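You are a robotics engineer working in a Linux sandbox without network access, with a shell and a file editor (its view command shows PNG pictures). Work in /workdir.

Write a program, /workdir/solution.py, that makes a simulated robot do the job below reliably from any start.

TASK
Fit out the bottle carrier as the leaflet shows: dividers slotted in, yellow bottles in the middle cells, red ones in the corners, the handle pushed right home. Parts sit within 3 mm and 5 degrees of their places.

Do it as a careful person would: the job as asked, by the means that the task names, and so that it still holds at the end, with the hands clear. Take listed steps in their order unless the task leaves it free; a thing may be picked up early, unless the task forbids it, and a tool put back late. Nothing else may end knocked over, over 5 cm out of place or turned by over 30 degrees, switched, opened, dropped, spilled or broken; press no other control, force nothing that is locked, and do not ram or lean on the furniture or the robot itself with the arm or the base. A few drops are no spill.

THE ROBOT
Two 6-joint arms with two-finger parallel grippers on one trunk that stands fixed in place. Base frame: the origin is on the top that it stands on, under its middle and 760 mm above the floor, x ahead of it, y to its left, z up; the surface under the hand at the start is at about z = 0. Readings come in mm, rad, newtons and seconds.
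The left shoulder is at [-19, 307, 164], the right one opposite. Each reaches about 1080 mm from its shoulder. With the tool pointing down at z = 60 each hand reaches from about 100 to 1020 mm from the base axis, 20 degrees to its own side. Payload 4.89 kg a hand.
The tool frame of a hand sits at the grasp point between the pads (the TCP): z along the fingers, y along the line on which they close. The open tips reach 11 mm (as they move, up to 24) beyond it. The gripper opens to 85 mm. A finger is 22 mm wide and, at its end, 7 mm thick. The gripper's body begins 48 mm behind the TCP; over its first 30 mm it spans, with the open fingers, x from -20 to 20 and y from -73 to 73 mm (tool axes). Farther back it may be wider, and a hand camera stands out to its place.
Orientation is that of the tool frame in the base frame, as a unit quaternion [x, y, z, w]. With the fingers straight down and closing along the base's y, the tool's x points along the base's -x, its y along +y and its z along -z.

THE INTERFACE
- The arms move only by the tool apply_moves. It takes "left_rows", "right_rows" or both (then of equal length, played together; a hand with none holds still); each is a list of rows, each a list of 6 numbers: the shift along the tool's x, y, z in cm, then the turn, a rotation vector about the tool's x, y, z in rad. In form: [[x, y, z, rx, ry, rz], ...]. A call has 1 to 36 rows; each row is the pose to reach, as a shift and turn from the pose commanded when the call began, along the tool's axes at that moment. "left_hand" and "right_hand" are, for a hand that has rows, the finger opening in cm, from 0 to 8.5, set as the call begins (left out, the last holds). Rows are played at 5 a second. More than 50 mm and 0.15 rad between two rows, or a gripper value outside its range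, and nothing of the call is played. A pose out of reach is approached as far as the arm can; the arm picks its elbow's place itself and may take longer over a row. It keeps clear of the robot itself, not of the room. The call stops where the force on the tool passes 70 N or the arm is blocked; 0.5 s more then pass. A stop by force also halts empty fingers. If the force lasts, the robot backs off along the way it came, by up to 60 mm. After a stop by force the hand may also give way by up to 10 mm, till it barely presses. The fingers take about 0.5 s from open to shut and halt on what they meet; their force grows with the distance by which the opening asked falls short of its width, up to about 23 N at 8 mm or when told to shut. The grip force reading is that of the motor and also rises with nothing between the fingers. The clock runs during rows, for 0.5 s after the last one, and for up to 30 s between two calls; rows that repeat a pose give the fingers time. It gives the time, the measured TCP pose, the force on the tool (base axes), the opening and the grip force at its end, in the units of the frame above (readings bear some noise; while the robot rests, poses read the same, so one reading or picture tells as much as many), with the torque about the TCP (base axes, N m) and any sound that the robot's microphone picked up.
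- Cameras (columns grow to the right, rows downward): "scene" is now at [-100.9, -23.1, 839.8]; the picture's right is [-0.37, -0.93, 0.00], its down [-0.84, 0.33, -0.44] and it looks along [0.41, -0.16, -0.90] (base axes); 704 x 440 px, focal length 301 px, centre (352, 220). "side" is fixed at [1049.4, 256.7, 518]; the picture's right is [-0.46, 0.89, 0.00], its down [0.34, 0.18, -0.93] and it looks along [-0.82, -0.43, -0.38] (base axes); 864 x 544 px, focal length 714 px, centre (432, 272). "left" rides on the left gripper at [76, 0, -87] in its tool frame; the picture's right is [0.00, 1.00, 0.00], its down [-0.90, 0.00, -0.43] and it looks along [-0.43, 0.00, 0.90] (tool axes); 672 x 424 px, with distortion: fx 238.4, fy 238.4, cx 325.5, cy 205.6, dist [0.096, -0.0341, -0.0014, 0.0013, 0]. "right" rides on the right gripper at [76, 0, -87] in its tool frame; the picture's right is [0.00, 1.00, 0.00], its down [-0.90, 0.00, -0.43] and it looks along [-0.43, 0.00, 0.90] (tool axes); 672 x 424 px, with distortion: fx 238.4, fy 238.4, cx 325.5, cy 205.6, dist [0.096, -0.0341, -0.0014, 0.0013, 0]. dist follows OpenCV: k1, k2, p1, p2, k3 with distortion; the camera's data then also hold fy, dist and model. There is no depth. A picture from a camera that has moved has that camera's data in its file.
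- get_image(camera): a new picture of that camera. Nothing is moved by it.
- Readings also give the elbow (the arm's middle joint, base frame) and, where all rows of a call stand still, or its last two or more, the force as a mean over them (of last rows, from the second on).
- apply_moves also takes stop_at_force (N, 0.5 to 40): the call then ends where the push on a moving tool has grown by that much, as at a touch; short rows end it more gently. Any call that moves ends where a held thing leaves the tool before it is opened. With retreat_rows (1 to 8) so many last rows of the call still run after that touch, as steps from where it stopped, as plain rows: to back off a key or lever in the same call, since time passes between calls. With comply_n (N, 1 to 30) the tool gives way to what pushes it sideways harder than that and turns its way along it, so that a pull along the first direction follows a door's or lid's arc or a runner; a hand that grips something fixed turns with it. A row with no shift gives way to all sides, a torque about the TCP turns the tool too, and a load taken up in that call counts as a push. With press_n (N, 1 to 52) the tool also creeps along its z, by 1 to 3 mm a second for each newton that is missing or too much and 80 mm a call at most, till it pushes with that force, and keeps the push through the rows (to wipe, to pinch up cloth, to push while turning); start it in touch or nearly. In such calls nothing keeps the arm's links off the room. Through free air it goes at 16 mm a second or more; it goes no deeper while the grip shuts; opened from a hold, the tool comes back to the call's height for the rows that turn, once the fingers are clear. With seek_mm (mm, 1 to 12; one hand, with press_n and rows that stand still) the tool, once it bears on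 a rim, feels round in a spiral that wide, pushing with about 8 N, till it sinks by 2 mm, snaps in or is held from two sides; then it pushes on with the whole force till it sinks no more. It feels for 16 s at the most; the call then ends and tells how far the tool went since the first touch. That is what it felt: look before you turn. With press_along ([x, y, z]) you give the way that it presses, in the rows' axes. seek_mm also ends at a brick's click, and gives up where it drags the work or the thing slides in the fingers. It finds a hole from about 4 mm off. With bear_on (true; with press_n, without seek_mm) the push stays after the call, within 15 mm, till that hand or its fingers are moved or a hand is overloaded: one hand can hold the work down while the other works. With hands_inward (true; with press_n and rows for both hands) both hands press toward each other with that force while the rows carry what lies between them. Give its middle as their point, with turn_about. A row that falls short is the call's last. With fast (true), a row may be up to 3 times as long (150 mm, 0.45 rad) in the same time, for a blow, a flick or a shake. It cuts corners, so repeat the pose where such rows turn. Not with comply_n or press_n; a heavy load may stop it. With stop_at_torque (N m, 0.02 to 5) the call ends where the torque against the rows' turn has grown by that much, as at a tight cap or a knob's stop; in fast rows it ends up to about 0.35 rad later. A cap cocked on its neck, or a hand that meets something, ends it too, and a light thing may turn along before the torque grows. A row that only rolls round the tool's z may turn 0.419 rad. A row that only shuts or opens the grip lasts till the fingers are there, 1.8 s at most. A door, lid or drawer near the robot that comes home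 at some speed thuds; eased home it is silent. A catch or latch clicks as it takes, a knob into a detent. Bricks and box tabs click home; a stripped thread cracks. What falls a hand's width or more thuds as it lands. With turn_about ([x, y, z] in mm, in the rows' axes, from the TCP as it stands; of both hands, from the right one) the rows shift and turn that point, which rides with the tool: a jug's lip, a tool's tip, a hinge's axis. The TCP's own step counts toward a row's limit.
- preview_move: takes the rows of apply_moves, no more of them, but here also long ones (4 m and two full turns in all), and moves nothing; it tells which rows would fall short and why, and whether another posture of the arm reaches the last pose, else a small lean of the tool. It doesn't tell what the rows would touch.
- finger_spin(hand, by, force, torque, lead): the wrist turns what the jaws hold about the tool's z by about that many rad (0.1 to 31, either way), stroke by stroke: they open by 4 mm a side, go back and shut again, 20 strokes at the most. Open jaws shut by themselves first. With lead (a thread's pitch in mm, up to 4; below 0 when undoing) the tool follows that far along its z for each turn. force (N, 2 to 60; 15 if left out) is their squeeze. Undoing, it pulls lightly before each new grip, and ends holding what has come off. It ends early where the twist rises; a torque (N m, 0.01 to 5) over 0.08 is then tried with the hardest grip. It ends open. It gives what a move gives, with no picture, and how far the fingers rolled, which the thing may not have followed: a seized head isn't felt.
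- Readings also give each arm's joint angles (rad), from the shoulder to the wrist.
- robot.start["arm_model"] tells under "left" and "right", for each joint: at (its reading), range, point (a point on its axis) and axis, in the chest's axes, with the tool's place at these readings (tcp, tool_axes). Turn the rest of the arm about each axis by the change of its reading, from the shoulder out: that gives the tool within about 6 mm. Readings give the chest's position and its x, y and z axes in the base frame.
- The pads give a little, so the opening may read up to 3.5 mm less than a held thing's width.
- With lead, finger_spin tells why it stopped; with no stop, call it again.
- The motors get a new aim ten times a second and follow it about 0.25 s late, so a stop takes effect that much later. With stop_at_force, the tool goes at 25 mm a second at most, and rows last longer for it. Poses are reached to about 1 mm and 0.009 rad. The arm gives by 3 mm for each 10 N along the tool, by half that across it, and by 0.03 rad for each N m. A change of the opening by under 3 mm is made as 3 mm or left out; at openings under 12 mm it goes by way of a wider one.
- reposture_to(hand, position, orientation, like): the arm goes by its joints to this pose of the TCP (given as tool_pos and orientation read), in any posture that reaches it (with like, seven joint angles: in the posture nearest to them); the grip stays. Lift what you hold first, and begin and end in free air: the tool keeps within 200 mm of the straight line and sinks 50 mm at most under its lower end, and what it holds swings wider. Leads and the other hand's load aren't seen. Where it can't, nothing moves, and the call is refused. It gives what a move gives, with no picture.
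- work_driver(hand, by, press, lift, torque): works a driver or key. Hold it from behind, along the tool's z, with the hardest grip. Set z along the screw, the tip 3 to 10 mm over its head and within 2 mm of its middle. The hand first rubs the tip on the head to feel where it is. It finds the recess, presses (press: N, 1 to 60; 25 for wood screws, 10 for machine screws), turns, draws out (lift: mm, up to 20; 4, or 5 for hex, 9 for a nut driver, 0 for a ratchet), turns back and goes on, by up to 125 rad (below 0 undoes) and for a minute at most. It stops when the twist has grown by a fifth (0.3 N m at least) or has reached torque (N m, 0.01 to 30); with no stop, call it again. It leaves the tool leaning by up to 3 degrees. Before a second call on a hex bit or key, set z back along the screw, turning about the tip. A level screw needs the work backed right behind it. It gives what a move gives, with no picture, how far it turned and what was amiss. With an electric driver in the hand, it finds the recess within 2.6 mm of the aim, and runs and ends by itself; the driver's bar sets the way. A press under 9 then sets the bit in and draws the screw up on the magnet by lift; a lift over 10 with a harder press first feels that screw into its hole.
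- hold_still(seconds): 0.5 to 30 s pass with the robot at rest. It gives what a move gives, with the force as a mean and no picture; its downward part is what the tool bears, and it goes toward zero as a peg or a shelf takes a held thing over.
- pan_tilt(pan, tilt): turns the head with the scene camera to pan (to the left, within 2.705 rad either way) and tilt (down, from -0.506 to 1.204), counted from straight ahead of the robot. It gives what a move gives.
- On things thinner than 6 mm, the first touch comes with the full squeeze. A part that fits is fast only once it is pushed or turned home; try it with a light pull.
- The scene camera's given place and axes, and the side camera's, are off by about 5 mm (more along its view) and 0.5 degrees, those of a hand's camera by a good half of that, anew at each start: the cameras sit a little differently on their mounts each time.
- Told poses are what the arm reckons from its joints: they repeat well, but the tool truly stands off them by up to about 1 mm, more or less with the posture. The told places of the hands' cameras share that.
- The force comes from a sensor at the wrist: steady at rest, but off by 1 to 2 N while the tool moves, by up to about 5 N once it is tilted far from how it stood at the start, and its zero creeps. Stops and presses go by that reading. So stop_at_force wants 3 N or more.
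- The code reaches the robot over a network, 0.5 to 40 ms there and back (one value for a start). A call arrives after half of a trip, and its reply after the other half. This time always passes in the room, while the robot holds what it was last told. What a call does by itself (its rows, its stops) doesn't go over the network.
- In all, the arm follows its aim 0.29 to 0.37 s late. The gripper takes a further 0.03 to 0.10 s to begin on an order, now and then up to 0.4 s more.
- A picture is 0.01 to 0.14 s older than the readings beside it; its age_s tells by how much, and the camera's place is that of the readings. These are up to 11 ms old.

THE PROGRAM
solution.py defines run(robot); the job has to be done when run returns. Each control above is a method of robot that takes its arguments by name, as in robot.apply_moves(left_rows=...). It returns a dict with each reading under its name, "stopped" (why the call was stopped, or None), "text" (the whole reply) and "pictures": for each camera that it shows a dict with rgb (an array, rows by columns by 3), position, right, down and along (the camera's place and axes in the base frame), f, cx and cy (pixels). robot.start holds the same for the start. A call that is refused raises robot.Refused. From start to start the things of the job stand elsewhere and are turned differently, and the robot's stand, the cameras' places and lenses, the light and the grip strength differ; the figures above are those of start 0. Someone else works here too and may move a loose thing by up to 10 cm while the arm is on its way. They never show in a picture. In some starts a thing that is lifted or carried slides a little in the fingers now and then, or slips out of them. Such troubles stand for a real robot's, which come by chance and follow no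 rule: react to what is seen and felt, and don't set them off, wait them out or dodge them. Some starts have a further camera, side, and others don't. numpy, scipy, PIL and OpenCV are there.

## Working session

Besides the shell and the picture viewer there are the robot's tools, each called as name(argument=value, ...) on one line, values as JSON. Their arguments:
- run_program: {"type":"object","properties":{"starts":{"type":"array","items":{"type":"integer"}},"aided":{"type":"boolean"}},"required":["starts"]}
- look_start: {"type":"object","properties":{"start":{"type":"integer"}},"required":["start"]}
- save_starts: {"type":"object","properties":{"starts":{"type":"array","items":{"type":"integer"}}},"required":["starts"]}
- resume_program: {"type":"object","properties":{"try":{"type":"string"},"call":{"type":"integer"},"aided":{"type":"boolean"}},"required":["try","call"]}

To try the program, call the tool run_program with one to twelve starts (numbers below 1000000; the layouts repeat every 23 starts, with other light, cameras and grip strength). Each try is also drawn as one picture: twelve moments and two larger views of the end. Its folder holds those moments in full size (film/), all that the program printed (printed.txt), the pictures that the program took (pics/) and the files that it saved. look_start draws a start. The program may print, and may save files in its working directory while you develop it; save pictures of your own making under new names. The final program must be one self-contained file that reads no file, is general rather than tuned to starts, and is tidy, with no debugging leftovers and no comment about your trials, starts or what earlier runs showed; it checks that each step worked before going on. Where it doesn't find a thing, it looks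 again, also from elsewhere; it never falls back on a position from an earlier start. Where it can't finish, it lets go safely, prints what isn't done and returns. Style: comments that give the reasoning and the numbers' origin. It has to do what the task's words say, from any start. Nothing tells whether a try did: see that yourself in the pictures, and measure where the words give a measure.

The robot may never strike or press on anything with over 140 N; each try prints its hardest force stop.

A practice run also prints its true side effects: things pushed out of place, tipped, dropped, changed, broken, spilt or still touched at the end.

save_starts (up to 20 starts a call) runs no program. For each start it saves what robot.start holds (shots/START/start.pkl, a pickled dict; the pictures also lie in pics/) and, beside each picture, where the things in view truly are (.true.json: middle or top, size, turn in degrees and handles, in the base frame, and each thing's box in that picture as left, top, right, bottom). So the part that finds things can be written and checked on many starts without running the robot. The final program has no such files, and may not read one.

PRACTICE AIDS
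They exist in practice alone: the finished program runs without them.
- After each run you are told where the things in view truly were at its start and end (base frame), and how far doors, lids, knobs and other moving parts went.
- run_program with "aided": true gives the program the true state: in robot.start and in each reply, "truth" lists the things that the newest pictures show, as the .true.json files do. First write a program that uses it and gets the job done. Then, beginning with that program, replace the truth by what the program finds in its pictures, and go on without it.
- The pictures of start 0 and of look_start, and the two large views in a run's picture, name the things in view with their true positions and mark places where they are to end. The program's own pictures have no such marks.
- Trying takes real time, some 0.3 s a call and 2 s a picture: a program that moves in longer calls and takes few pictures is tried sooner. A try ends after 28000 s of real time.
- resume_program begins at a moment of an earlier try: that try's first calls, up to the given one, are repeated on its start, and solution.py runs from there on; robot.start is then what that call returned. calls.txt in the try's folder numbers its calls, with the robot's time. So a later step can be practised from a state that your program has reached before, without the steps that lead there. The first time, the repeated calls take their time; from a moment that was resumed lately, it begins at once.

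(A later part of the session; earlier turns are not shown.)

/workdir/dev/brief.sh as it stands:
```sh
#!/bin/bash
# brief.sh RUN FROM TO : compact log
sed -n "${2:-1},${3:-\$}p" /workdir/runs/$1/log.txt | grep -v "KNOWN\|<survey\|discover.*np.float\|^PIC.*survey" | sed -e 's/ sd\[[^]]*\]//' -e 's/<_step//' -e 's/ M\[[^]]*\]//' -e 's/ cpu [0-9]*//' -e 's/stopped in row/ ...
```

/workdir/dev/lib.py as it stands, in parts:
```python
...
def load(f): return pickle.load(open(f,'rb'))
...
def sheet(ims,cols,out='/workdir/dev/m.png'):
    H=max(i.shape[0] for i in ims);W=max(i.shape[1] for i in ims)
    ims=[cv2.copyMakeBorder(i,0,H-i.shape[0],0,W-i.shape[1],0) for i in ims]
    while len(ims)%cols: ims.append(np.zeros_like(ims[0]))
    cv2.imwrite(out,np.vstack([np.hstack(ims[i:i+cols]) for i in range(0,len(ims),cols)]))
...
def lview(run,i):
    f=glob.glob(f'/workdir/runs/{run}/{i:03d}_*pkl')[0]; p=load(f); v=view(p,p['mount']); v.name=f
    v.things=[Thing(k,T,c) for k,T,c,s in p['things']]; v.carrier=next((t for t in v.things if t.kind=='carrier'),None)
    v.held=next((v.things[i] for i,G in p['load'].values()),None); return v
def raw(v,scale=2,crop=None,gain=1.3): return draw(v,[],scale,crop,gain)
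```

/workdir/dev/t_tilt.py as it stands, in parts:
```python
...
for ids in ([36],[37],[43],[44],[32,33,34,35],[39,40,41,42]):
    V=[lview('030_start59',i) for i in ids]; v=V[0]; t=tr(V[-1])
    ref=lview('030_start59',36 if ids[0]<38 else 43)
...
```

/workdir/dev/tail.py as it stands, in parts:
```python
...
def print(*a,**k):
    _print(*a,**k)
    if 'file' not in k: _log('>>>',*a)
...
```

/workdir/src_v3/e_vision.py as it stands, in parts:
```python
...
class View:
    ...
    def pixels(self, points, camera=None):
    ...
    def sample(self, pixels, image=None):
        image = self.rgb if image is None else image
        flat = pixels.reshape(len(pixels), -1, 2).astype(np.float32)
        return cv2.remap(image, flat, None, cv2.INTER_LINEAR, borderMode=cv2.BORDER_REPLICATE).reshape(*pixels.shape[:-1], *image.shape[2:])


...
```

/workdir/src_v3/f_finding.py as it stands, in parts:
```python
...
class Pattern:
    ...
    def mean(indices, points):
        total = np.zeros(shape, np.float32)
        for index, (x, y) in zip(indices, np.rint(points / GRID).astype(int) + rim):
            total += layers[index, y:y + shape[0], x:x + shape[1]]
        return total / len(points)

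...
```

View /workdir/dev/m.png

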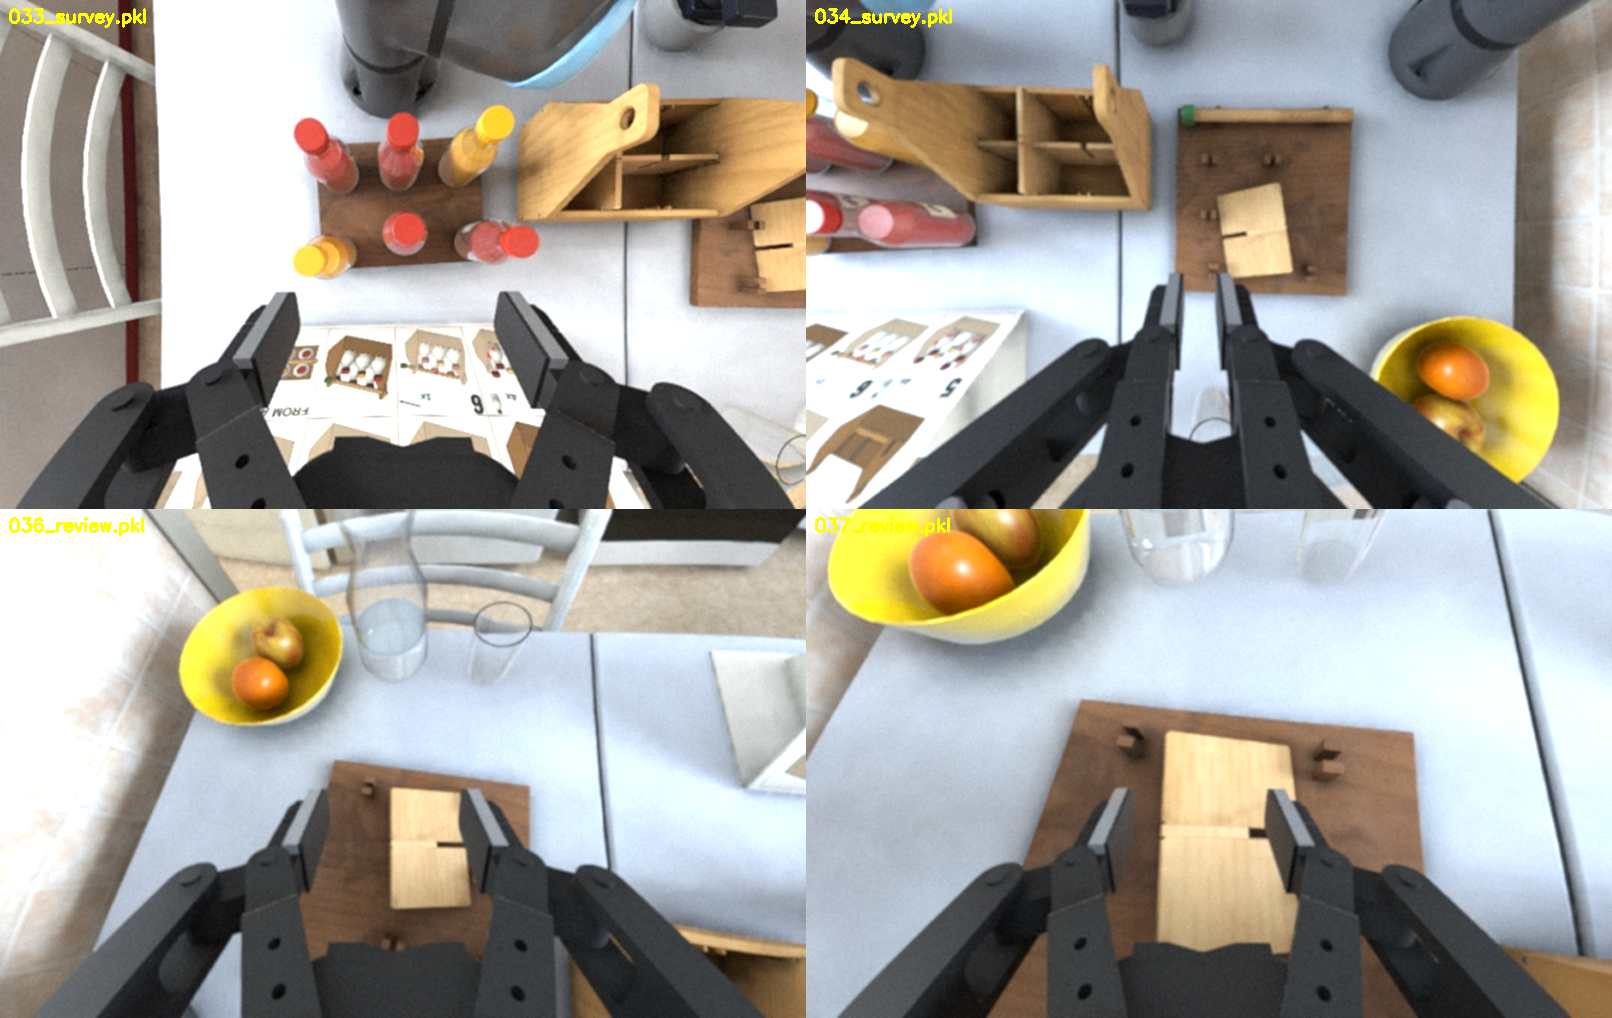

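```bash
cd /workdir/dev && python - <<'EOF'
from lib import *
ims=[]
for z in (14,24,38):
    row=[]
    acc=[]
    for i in (34,35,36,37):
        v=lview('030_start59',i)
        xs,ys=np.arange(140,420,.6),np.arange(30,290,.6)
        P=np.stack([*np.meshgrid(xs,ys),np.full((len(ys),len(xs)),z)],-1)
        acc.append(v.sample(v.pixels(P)))
    im=np.clip(np.mean(acc[:3],0)*1.8,0,255).astype(np.uint8)[:,:,::-1].copy(); cv2.putText(im,str(z),(5,20),0,.7,(0,255,255),2); ims.append(im)
v=lview('030_start59',37); ims.append(raw(v,2.2,(230,160,450,360),1.8))
sheet(ims,4)
print([t for t in load('/workdir/runs/030_start59/034_survey.pkl')['truth'] if 'board' in t['name']])
EOF
```

```text
[{'name': 'divider board', 'centre': [284.0, 159.0, 19.0], 'size': [260.0, 280.0, 38.0], 'yaw': -91.0, 'tilt': 0, 'foot_top_z': [0.0, 38.0]}]
```

View /workdir/dev/m.png

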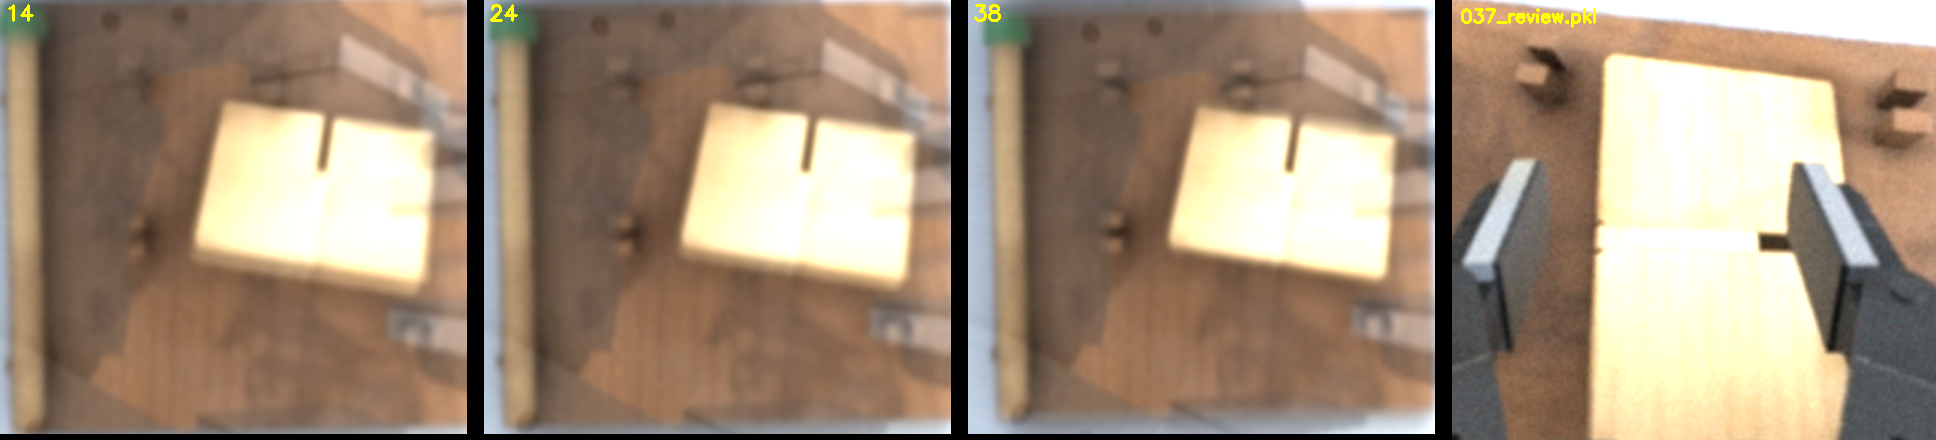

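```bash
cd /workdir/dev && W=190 ./brief.sh 030_start64 | grep -B42 "carrier is not where" | grep -v "discover" | cut -c1-170
```

```text
   f bottle s0.00 n0 [0.0,0.0,0.0] sd0.0 ERR[-0.7,0.2,-0.5] tilt 0/0.0 fit
   f bottle s0.72 n156 [-0.0,-0.2,-0.3] ERR[-0.8,-0.2,-1.0] tilt 0/0.0 fit
   f bottle s0.71 n156 [-0.0,-0.2,-0.3] ERR[-0.8,-0.3,-1.0] tilt 0/0.0 fit
  r t423.1 n8 f8.0 p[297.4,-198.3,177.0] F[0.0,-0.3,0.7] w52.1 reach<take 
  r t424.8 n4 f p[297.2,-198.4,177.3] F[-0.8,-1.3,0.5] w26.9 grip<shut<take 
  r t426.8 n7 f p[297.0,-198.6,216.9] F[-0.4,-0.8,-4.3] w26.9 take 
  r t430.4 n14 f p[343.6,-78.9,275.7] F[0.0,-1.0,-3.8] w26.9 travel<carry<arrive 
PIC 051_sight right sight<arrive
   f bottle s0.58 n151 [0.1,0.2,0.4,-0.1,-0.1,-0.0] ERR[-0.6,-0.2,-0.2] tilt 1/0.5 measure_load
   f bottle s0.59 n151 [-0.1,0.2,0.6,-0.1,-0.1,-0.0] ERR[-0.5,-0.1,-0.4] tilt 1/0.4 measure_load
   f carrier s0.79 n65 [0.1,0.0,0.2,0.1] ERR[-0.1,-0.6,1.2] tilt 0/0.0 dyaw -0.2 fit
   f carrier s0.79 n65 [0.1,0.0,0.2,0.1] ERR[-0.1,-0.7,1.3] tilt 0/0.0 dyaw -0.1 fit
  r t432.4 n6 f p[343.2,-79.5,375.6] F[-0.1,-1.2,-4.2] w26.9 arrive 
PIC 052_sight right sight<arrive
   f bottle s0.62 n151 [-0.3,-0.1,0.1,0.0,-0.1,0.0] ERR[0.3,-0.3,-0.4] tilt 0/0.0 measure_load
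   f bottle s0.63 n151 [-0.6,-0.1,0.3,0.0,0.0,0.0] ERR[0.3,-0.2,-0.7] tilt 0/0.1 measure_load
   f carrier s0.87 n69 [0.0,0.0,0.1,0.2] ERR[-0.1,-0.5,1.2] tilt 0/0.0 dyaw -0.1 fit
   f carrier s0.88 n69 [0.0,0.1,0.1,0.2] ERR[-0.1,-0.6,1.2] tilt 0/0.0 dyaw -0.1 fit
  r t435.5 n10 f p[344.0,-79.0,276.0] F[-0.5,-0.5,-3.5] w26.9 travel<carry<arrive 
PIC 053_sight right sight<arrive
   f bottle s0.60 n150 [0.2,0.0,0.2,-0.1,0.1,-0.0] ERR[-0.2,-0.1,-0.2] tilt 0/0.1 measure_load
   f bottle s0.61 n150 [0.3,0.0,0.1,-0.1,0.1,-0.0] ERR[-0.2,-0.1,-0.1] tilt 0/0.1 measure_load
   f carrier s0.80 n65 [0.1,-0.1,0.2,0.1] ERR[-0.2,-0.7,1.3] tilt 0/0.0 dyaw -0.1 fit
   f carrier s0.82 n65 [0.2,-0.1,0.2,0.1] ERR[-0.2,-0.8,1.3] tilt 0/0.0 dyaw -0.1 fit
  r t437.6 n6 f p[343.1,-78.8,375.7] F[-0.5,-0.7,-4.6] w26.9 arrive 
PIC 054_sight right sight<arrive
   f bottle s0.64 n150 [-0.1,0.0,0.2,0.0,-0.2,0.0] ERR[0.1,-0.6,-0.6] tilt 0/0.1 measure_load
   f bottle s0.63 n151 [-0.5,0.0,0.5,0.0,-0.0,0.0] ERR[0.1,-0.5,-1.0] tilt 0/0.1 measure_load
   f carrier s0.87 n68 [-0.0,0.0,0.2,0.0] ERR[-0.1,-0.5,1.2] tilt 0/0.0 dyaw -0.2 fit
   f carrier s0.87 n68 [-0.3,0.0,0.2,0.1] ERR[-0.1,-0.2,1.2] tilt 0/0.0 dyaw -0.1 fit
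  r t440.6 n10 f p[343.5,-78.9,276.7] F[-0.4,-0.6,-3.3] w26.9 travel<carry<arrive 
PIC 055_sight right sight<arrive
   f bottle s0.61 n150 [0.1,-0.1,0.1,0.0,0.1,0.0] ERR[-0.6,0.0,-0.7] tilt 0/0.1 measure_load
   f bottle s0.61 n150 [0.1,-0.1,0.1,-0.0,0.2,0.0] ERR[-0.6,0.0,-0.7] tilt 0/0.1 measure_load
   f carrier s0.77 n65 [0.0,-0.1,0.2,0.0] ERR[-0.2,-0.6,1.2] tilt 0/0.0 dyaw -0.2 fit
   f carrier s0.79 n65 [0.1,-0.1,0.2,0.0] ERR[-0.2,-0.6,1.2] tilt 0/0.0 dyaw -0.2 fit
  r t442.7 n6 f p[343.0,-79.3,375.7] F[0.2,-0.5,-3.8] w26.9 arrive 
PIC 056_sight right sight<arrive
   f bottle s0.65 n151 [-0.3,0.1,-0.2,-0.0,-0.2,-0.0] ERR[0.0,0.2,-0.5] tilt 0/0.1 measure_load
   f bottle s0.64 n151 [-0.6,0.1,0.0,-0.0,-0.1,-0.0] ERR[0.1,0.3,-0.7] tilt 0/0.0 measure_load
   f carrier s0.86 n68 [-0.1,0.1,0.1,0.1] ERR[-0.0,-0.5,1.2] tilt 0/0.0 dyaw -0.1 fit
   f carrier s0.87 n68 [-0.2,0.1,0.1,0.1] ERR[-0.0,-0.3,1.2] tilt 0/0.0 dyaw -0.1 fit
>>> The red bottle: the carrier is not where it was. Looking again.
```

```bash
cd /workdir; ls; wc -l src/*; ls runs | tail -30
```

```text
dev
pics
runs
shots
solution.py
src
src_v1
src_v2
src_v3
start0
  121 src/a_geometry.py
   78 src/b_parts.py
  159 src/c_arm.py
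  230 src/d_motion.py
  308 src/e_vision.py
  161 src/f_finding.py
  188 src/g_scene.py
  164 src/h_ways.py
  394 src/i_job.py
 1803 total
019_start30
019_start31
019_start43
020_start43
021_start43
022_start21
022_start30
022_start4
022_start5
022_start6
022_start8
023_start6
024_start6
025_start6
026_start6
027_start6
028_start6
029_start6
030_start52
030_start56
030_start57
030_start59
030_start60
030_start61
030_start62
030_start63
030_start64
030_start65
030_start66
030_start67
```

```bash
cd /workdir; cat src/a_geometry.py src/b_parts.py src/c_arm.py
```

```text
from collections import namedtuple
from functools import cached_property, lru_cache, partial
from itertools import combinations_with_replacement, islice

import cv2
import numpy as np
from scipy.spatial import ConvexHull
from scipy.spatial.distance import cdist
from scipy.spatial.transform import Rotation

# ------------------------------------------------------------------ poses
# A pose is a 4 x 4 matrix in mm; angles are in degrees unless they are rotation vectors.

X, Y, Z = np.eye(3)


def unit(v):
    v = np.asarray(v, float)
    return v / np.maximum(np.linalg.norm(v, axis=-1, keepdims=True), 1e-12)


def cross(a, b):
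    return np.array([a[1] * b[2] - a[2] * b[1], a[2] * b[0] - a[0] * b[2], a[0] * b[1] - a[1] * b[0]])


def pose(position=(0, 0, 0), axes=np.eye(3)):
    T = np.eye(4)
    T[:3, :3], T[:3, 3] = axes, position
    return T


def shift(x=0.0, y=0.0, z=0.0):
    return pose((x, y, z))


def rotation(vector):
    return cv2.Rodrigues(np.array(vector, float))[0]


def rotation_vector(R):
    return Rotation.from_matrix(R[:3, :3]).as_rotvec()


def turn(axis, degrees):
    return pose(axes=rotation(unit(axis) * np.radians(degrees)))


def inverse(T):
    return pose(-T[:3, :3].T @ T[:3, 3], T[:3, :3].T)


def place(T, points):
    return np.asarray(points, float) @ T[:3, :3].T + T[:3, 3]


def heading(v):
    return np.degrees(np.arctan2(v[1], v[0]))


def angle_between(a, b):
    return np.degrees(np.arccos(np.clip(unit(a) @ unit(b), -1, 1)))


def gap(A, B):
    """How far apart two poses are: (mm, degrees)."""
    return np.linalg.norm(A[:3, 3] - B[:3, 3]), np.degrees(np.linalg.norm(rotation_vector(A[:3, :3].T @ B[:3, :3])))


def close(A, B, limits):
    return np.all(np.less(gap(A, B), limits))


def hand_down(position, yaw=0.0, lean=0.0, roll=0.0):
    """Fingers down. At yaw 0 they close along y and the camera is on the -x side; lean > 0 lifts the camera."""
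    return pose(position) @ turn(Z, yaw) @ turn(Y, 180 + lean) @ turn(X, roll)


# ------------------------------------------------------------------ shapes


class Solid:
    """A convex body, as its face planes (n . p + d <= 0 inside) and its corners."""

    def __init__(self, corners):
        hull = ConvexHull(corners)
        self.corners = np.asarray(corners, float)[hull.vertices]
        self.planes = np.unique(hull.equations.round(6) + 0.0, axis=0)
        # Planes that only touch its edges and corners make distances nearly exact there, too.
        normals = self.planes[:, :3]
        if len(normals) <= 10:
            sums = np.array([sum(some) for count in (2, 3) for some in combinations_with_replacement(normals, count)])
            normals = np.unique(unit(sums[np.linalg.norm(sums, axis=1) > 0.1]).round(6) + 0.0, axis=0)
        self.bounds = np.c_[normals, -(normals @ self.corners.T).max(1)]
        self.middle = (self.corners.min(0) + self.corners.max(0)) / 2
        self.radius = np.linalg.norm(self.corners - self.middle, axis=1).max()

    def distance(self, points):
        """Never more than the true distance; below zero inside."""
        return (points @ self.bounds[:, :3].T + self.bounds[:, 3]).max(-1)

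    def hides(self, eye, points, skin):
        """Which points lie behind this body, grown by skin, as seen from the eye."""
        rays = points - eye
        start = self.planes[:, :3] @ eye + self.planes[:, 3] - skin
        rate = rays @ self.planes[:, :3].T
        rate[np.abs(rate) < 1e-9] = 1e-9
        crossing = -start / rate
        enter = np.where(rate < 0, crossing, 0).max(1)
        leave = np.where(rate > 0, crossing, 1).min(1)
        return np.maximum(enter, 0) < np.minimum(leave, 1)


def box(xs, ys, zs):
    return Solid([(x, y, z) for x in xs for y in ys for z in zs])


def lathe(profile, sides=12):
    """A convex body of revolution about z from (radius, z) pairs; its flats touch the true surface."""
    a = np.arange(sides) * 2 * np.pi / sides
    return Solid([(r / np.cos(np.pi / sides) * c, r / np.cos(np.pi / sides) * s, z)
                  for r, z in profile for c, s in zip(np.cos(a), np.sin(a))])
# ------------------------------------------------------------------ the parts
# All sizes were measured on the parts themselves. Each part's origin is the middle of its foot, its x runs
# along its length. The handle's origin is its tip, and its z runs towards the knob.

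FLOOR = 8.0             # top of the carrier's bottom
WALL_TOP = 82.0
END_INNER, END_OUTER, END_TOP = 96.0, 106.0, 220.0
HALF_INNER, HALF_OUTER = 63.0, 71.0
END_SHAPE = [(71, 0), (71, 82), (22, 179.5), (22, 212), (14, 220)]  # an end board's half width over its height
HOLE_HEIGHT = 199.0
CELL = 66.0             # 60 mm cell + 6 mm divider
SHEET, CHAMFER = 6.0, 2.0
SLOT_WIDTH, SLOT_DEPTH = 7.0, 38.0
SHEET_SIZE = {"long": (191.0, 75.0), "short": (125.0, 92.0)}
SLOTS = {"long": (-CELL / 2, CELL / 2), "short": (0.0,)}
BOTTLE_RADIUS, BOTTLE_HEIGHT, CAP_RADIUS, CAP_FOOT, LIQUID_TOP = 28.0, 165.0, 15.4, 150.0, 108.0
ROD_RADIUS, ROD_LENGTH, KNOB_RADIUS, HANDLE_LENGTH = 8.0, 223.0, 13.0, 242.0
BOARD_TOP = 14.0        # the two boards on which the parts are laid out
CLIP_TOP = 24.0         # of the clips in which the dividers stand
CRADLE = 31.0           # height of the handle's axis on its board

# Turned shapes as (radius, z) from bottom to top. Above its filling the bottle's glass hardly shows.
FILLING = [(25, 0), (BOTTLE_RADIUS, 3), (BOTTLE_RADIUS, 86), (24, 97), (19.4, LIQUID_TOP)]
CAP = [(CAP_RADIUS, CAP_FOOT), (CAP_RADIUS, BOTTLE_HEIGHT)]
ROD = [(ROD_RADIUS - 3, 0), (ROD_RADIUS, 3), (ROD_RADIUS, ROD_LENGTH)]
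KNOB = [(KNOB_RADIUS, ROD_LENGTH), (KNOB_RADIUS, HANDLE_LENGTH - 3), (KNOB_RADIUS - 3, HANDLE_LENGTH)]
TURNED = {"bottle": (FILLING, CAP), "handle": (ROD, KNOB)}


def carrier_solids():
    solids = [box((-END_INNER, END_INNER), (-HALF_INNER, HALF_INNER), (0, FLOOR))]
    for s in (-1, 1):
        xs = (s * END_INNER, s * END_OUTER)
        solids.append(box((-END_INNER, END_INNER), (s * HALF_INNER, s * HALF_OUTER), (0, WALL_TOP)))
        solids.append(Solid([(x, t * y, z) for x in xs for t in (-1, 1) for y, z in END_SHAPE[:3]]))
        solids.append(Solid([(x, t * y, z) for x in xs for t in (-1, 1) for y, z in END_SHAPE[2:]]))
    return solids


def leaves(kind):
    """A divider's stretches between its slots, each as the (x, z) of its eight corners, anticlockwise from the foot."""
    length, height = SHEET_SIZE[kind]
    cuts = [-length / 2, *(slot + s * SLOT_WIDTH / 2 for slot in SLOTS[kind] for s in (-1, 1)), length / 2]
    return [[(a + CHAMFER, 0), (b - CHAMFER, 0), (b, CHAMFER), (b, height - CHAMFER), (b - CHAMFER, height),
             (a + CHAMFER, height), (a, height - CHAMFER), (a, CHAMFER)] for a, b in zip(cuts[::2], cuts[1::2])]


def sheet_solids(kind):
    height = SHEET_SIZE[kind][1]
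    web = (0, height - SLOT_DEPTH) if kind == "long" else (SLOT_DEPTH, height - CHAMFER)
    return [*(Solid([(x, s * SHEET / 2, z) for x, z in leaf for s in (-1, 1)]) for leaf in leaves(kind)),
            box((SLOTS[kind][0] - SLOT_WIDTH, SLOTS[kind][-1] + SLOT_WIDTH), (-SHEET / 2, SHEET / 2), web)]


SOLIDS = {
    "carrier": carrier_solids(),
    "long": sheet_solids("long"),
    "short": sheet_solids("short"),
    "bottle": [lathe([(28, 0), (28, 90), (24, 108), (14, 136)]), lathe([(16, 136), (16, BOTTLE_HEIGHT)])],
    "handle": [lathe(ROD), lathe(KNOB)],
    # The trunk's foot and the head's mast. Then bounds for what is not measured: the wall on the left, and at the
    # table's far side the leaflet, which leans back on its easel, and the tableware.
    "fixtures": [box((-130, 80), (-60, 60), (0, 115)),
                 Solid([(x + dx, dy, z) for x, z in ((0, 100), (-110, 900)) for dx in (-25, 25) for dy in (-25, 25)]),
                 box((-800, 1200), (620, 900), (0, 1300)),
                 Solid([(x, y, z) for x, z in ((490, 70), (585, 270), (700, 270), (700, 70)) for y in (-900, -150)]),
                 box((525, 700), (45, 620), (0, 95)), box((555, 700), (170, 620), (0, 215))],
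}
# What blocks the view: the same bodies, but of turned parts only a core that leaves their own outline free.
OPAQUE = SOLIDS | {kind: [lathe([(0.94 * r, z) for r, z in shape]) for shape in shapes] for kind, shapes in TURNED.items()}
OPAQUE["fixtures"] = SOLIDS["fixtures"][:1]     # not the mast, as the head's camera sits on its top


class Thing:
    """Something that has been located."""

    def __init__(self, kind, where, colour=None):
        self.kind, self.pose, self.colour = kind, where, colour
# ------------------------------------------------------------------ the arms

HANDS = ("left", "right")
SIDE = {"left": 1, "right": -1}
OTHER = {"left": "right", "right": "left"}


def beads(a, b, radius, spacing):
    """Balls (x, y, z, radius) in a row from a to b."""
    n = max(2, int(np.ceil(np.linalg.norm(np.subtract(b, a)) / spacing)) + 1)
    return np.c_[np.linspace(a, b, n), np.full(n, radius)]


def place_balls(T, balls):
    return np.c_[place(T, balls[:, :3]), balls[:, 3]]


def lowest(balls):
    return (balls[:, 2] - balls[:, 3]).min()


def tip_reach(opening):
    """How far the finger tips reach beyond the TCP: 24 mm shut, 11 mm open."""
    return 24 - 13 * (opening / 85) ** 2.5


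def finger_balls(opening):
    """The two finger tips: 22 mm wide, 7 mm thick at the end and 14 mm thick from 6 mm further up."""
    tip, w = tip_reach(opening), opening / 2
    rows = [beads((x, s * (w + 3.5), tip - 3), (x, s * (w + 3.5), tip - 35), 3.5, 6) for s in (-1, 1) for x in (-7.5, 0, 7.5)]
    rows += [beads((0, s * (w + 8), tip - 12), (0, s * (w + 8), tip - 40), 7, 7) for s in (-1, 1)]
    return np.vstack(rows)


def hand_balls(opening):
    """The gripper behind its finger tips, with the camera on +x and the plug housing on -x."""
    tip, w = tip_reach(opening), opening / 2
    knuckle = np.array([0, 57 + 9 * (opening / 85) ** 0.7, -66 - 22 * opening / 85])
    rows = []
    for s in (-1, 1):
        mirror = np.array([1, s, 1])
        for x in (-7, 7):
            rows.append(beads(mirror * (x, w + 8, tip - 46), mirror * (x, w + 24, tip - 51), 8, 8))
            rows.append(beads(mirror * (1.5 * x, w + 9, tip - 52), mirror * (1.5 * x, 14, -76), 10, 10))
            rows.append(beads(mirror * (x, w + 26, tip - 52), mirror * knuckle + (x, 0, 0), 8, 9))
            rows.append(beads(mirror * (1.8 * x, 4, -62), mirror * (1.8 * x, 14, -62), 9, 10))
        rows.append(beads(mirror * knuckle, mirror * (0, 30, -90), 10, 10))
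        rows.append(beads(mirror * (0, 8, -68), mirror * (0, 26, -92), 19, 12))
        rows.append(beads((-46, 6 * s, -95), (-46, 6 * s, -115), 14, 10))
        rows.append(beads((76, 5 * s, -100), (87, 5 * s, -104), 17, 10))
        rows.append(beads((20, 20 * s, -118), (-20, 20 * s, -118), 15, 13))
    rows += [beads((35, 0, -124), (72, 0, -108), 9, 10), beads((0, 0, -135), (0, 0, -200), 39, 16)]
    return np.vstack(rows)


@lru_cache(maxsize=None)
def gripper_balls(opening):
    return np.vstack([finger_balls(opening), hand_balls(opening)])


def sheet_balls(size):
    return np.vstack([beads((3 - size[0] / 2, 0, z), (size[0] / 2 - 3, 0, z), 3, 9) for z in np.linspace(3, size[1] - 3, 4)])


PART_BALLS = {
    "long": sheet_balls(SHEET_SIZE["long"]),
    "short": sheet_balls(SHEET_SIZE["short"]),
    "bottle": np.vstack([beads((0, 0, 28), (0, 0, 88), 28, 12), beads((0, 0, 120), (0, 0, 150), 16, 10),
                         [(21 * np.cos(a), 21 * np.sin(a), 7, 7) for a in np.arange(12) * np.pi / 6]]),
    "handle": np.vstack([beads((0, 0, 8), (0, 0, ROD_LENGTH), ROD_RADIUS, 10), [(0, 0, 231, KNOB_RADIUS)]]),
}


class Arm:
    """Kinematics of one arm in its usual posture (elbow up, wrist ahead), sized from robot.start["arm_model"]."""

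    def __init__(self, hand, model, chest):
        self.side = SIDE[hand]
        points, axes = np.array(model["point"]), np.array(model["axis"])
        self.base = points[0] + chest
        self.range = np.delete(np.array(model["range"]), 2, axis=0)
        across = unit(axes[1])
        self.upper = np.linalg.norm(np.cross(points[3] - points[1], across))
        self.fore = np.linalg.norm(np.cross(points[4] - points[3], across))
        self.shoulder_out, self.fore_out, self.wrist_out = (abs((points[k] - points[0]) @ across) for k in (1, 4, 5))
        self.wrist = abs((points[6] - points[5]) @ axes[5])
        self.hand = abs((np.array(model["tcp"]) - points[5]) @ axes[6])

    def frame(self, pan):
        """The arm's forward direction and the direction in which its shoulder stands out."""
        h = -self.side * pan
        return np.array([np.cos(h), np.sin(h), 0]), self.side * np.array([np.sin(h), -np.cos(h), 0])

    def joints(self, T, spare=0.4):
        """The six joint angles for this tool pose, or None where it is out of reach or near a joint's end.

        spare scales the margins: plans ask for all of them, so that small corrections later stay within reach."""
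        along = T[:3, 2]
        centre = T[:3, 3] - self.hand * along - self.base
        reach = np.hypot(*centre[:2])
        if reach < self.wrist_out + 25 * spare:
            return None
        pan = -self.side * np.arctan2(centre[1], centre[0]) - np.arcsin(self.wrist_out / reach)
        ahead, out = self.frame(pan)
        if abs(along @ out) > 1 - 0.07 * spare:     # up to 20 degrees from the wrist's singular posture
            return None
        link = unit(-self.side * cross(along, out))
        forward, up = (centre - self.wrist * link) @ ahead, centre[2] - self.wrist * link[2]
        cosine = (forward ** 2 + up ** 2 - self.upper ** 2 - self.fore ** 2) / (2 * self.upper * self.fore)
        if abs(cosine) > 1 - 0.05 * spare:          # up to 18 degrees from a straight or folded elbow
            return None
        elbow = np.arccos(cosine)
        lift = np.arctan2(forward, up) - np.arctan2(self.fore * np.sin(elbow), self.upper + self.fore * cosine)
        pitch = lift + elbow - np.arctan2(link @ ahead, link[2]) + np.pi / 2
        roll = -self.side * np.arctan2(T[:3, 1] @ link, -T[:3, 0] @ link)
        q = np.array([pan, lift, elbow, pitch, np.arccos(along @ out), roll])
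        return q if np.all((q > self.range[:, 0] + 0.08 * spare) & (q < self.range[:, 1] - 0.08 * spare)) else None

    def skeleton(self, q):
        """The direction in which the shoulder stands out, the elbow, the forearm's end and the wrist link's direction."""
        ahead, out = self.frame(q[0])
        elbow = self.base + self.upper * (np.sin(q[1]) * ahead + np.cos(q[1]) * Z)
        end = elbow + self.fore * (np.sin(q[1] + q[2]) * ahead + np.cos(q[1] + q[2]) * Z)
        slope = q[1] + q[2] - q[3] + np.pi / 2
        return out, elbow, end, np.sin(slope) * ahead + np.cos(slope) * Z

    def tool(self, q):
        out, _, end, link = self.skeleton(q)
        along = np.cos(q[4]) * out - self.side * np.sin(q[4]) * cross(out, link)
        y = -self.side * np.sin(q[5]) * link - np.cos(q[5]) * cross(along, link)
        return pose(end + self.wrist_out * out + self.wrist * link + self.hand * along, np.array([cross(y, along), y, along]).T)

    def links(self, q):
        """Balls that cover the arm (radii of a UR5e's housings): foot to elbow, and forearm to wrist."""
        out, elbow, end, link = self.skeleton(q)
        wrist = end + self.wrist_out * out
        inner = [beads(self.base * (1, 1, 0) + 60 * Z, self.base + 15 * Z, 64, 40),
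                 beads(self.base, self.base + (self.shoulder_out + 20) * out, 62, 25),
                 beads(self.base + self.shoulder_out * out, elbow + self.shoulder_out * out, 52, 40),
                 beads(elbow + 15 * out, elbow + (self.shoulder_out + 10) * out, 60, 40)]
        outer = [beads(elbow + self.fore_out * out, end + self.fore_out * out, 42, 35),
                 beads(end - 15 * out, wrist, 43, 30), beads(wrist - 15 * link, wrist + self.wrist * link, 43, 30)]
        return np.vstack(inner), np.vstack(outer)


def clearance(balls, things, beyond=60.0):
    """The least distance from the balls to the things; beyond where all are farther."""
    least = beyond
    for thing in things:
        local = (balls[:, :3] - thing.pose[:3, 3]) @ thing.pose[:3, :3]
        for solid in SOLIDS[thing.kind]:
            near = np.linalg.norm(local - solid.middle, axis=1) - balls[:, 3] - solid.radius < least
            if near.any():
                least = min(least, (solid.distance(local[near]) - balls[near, 3]).min())
    return least


def ball_gap(a, b):
    return (cdist(a[:, :3], b[:, :3]) - a[:, None, 3] - b[None, :, 3]).min()
```

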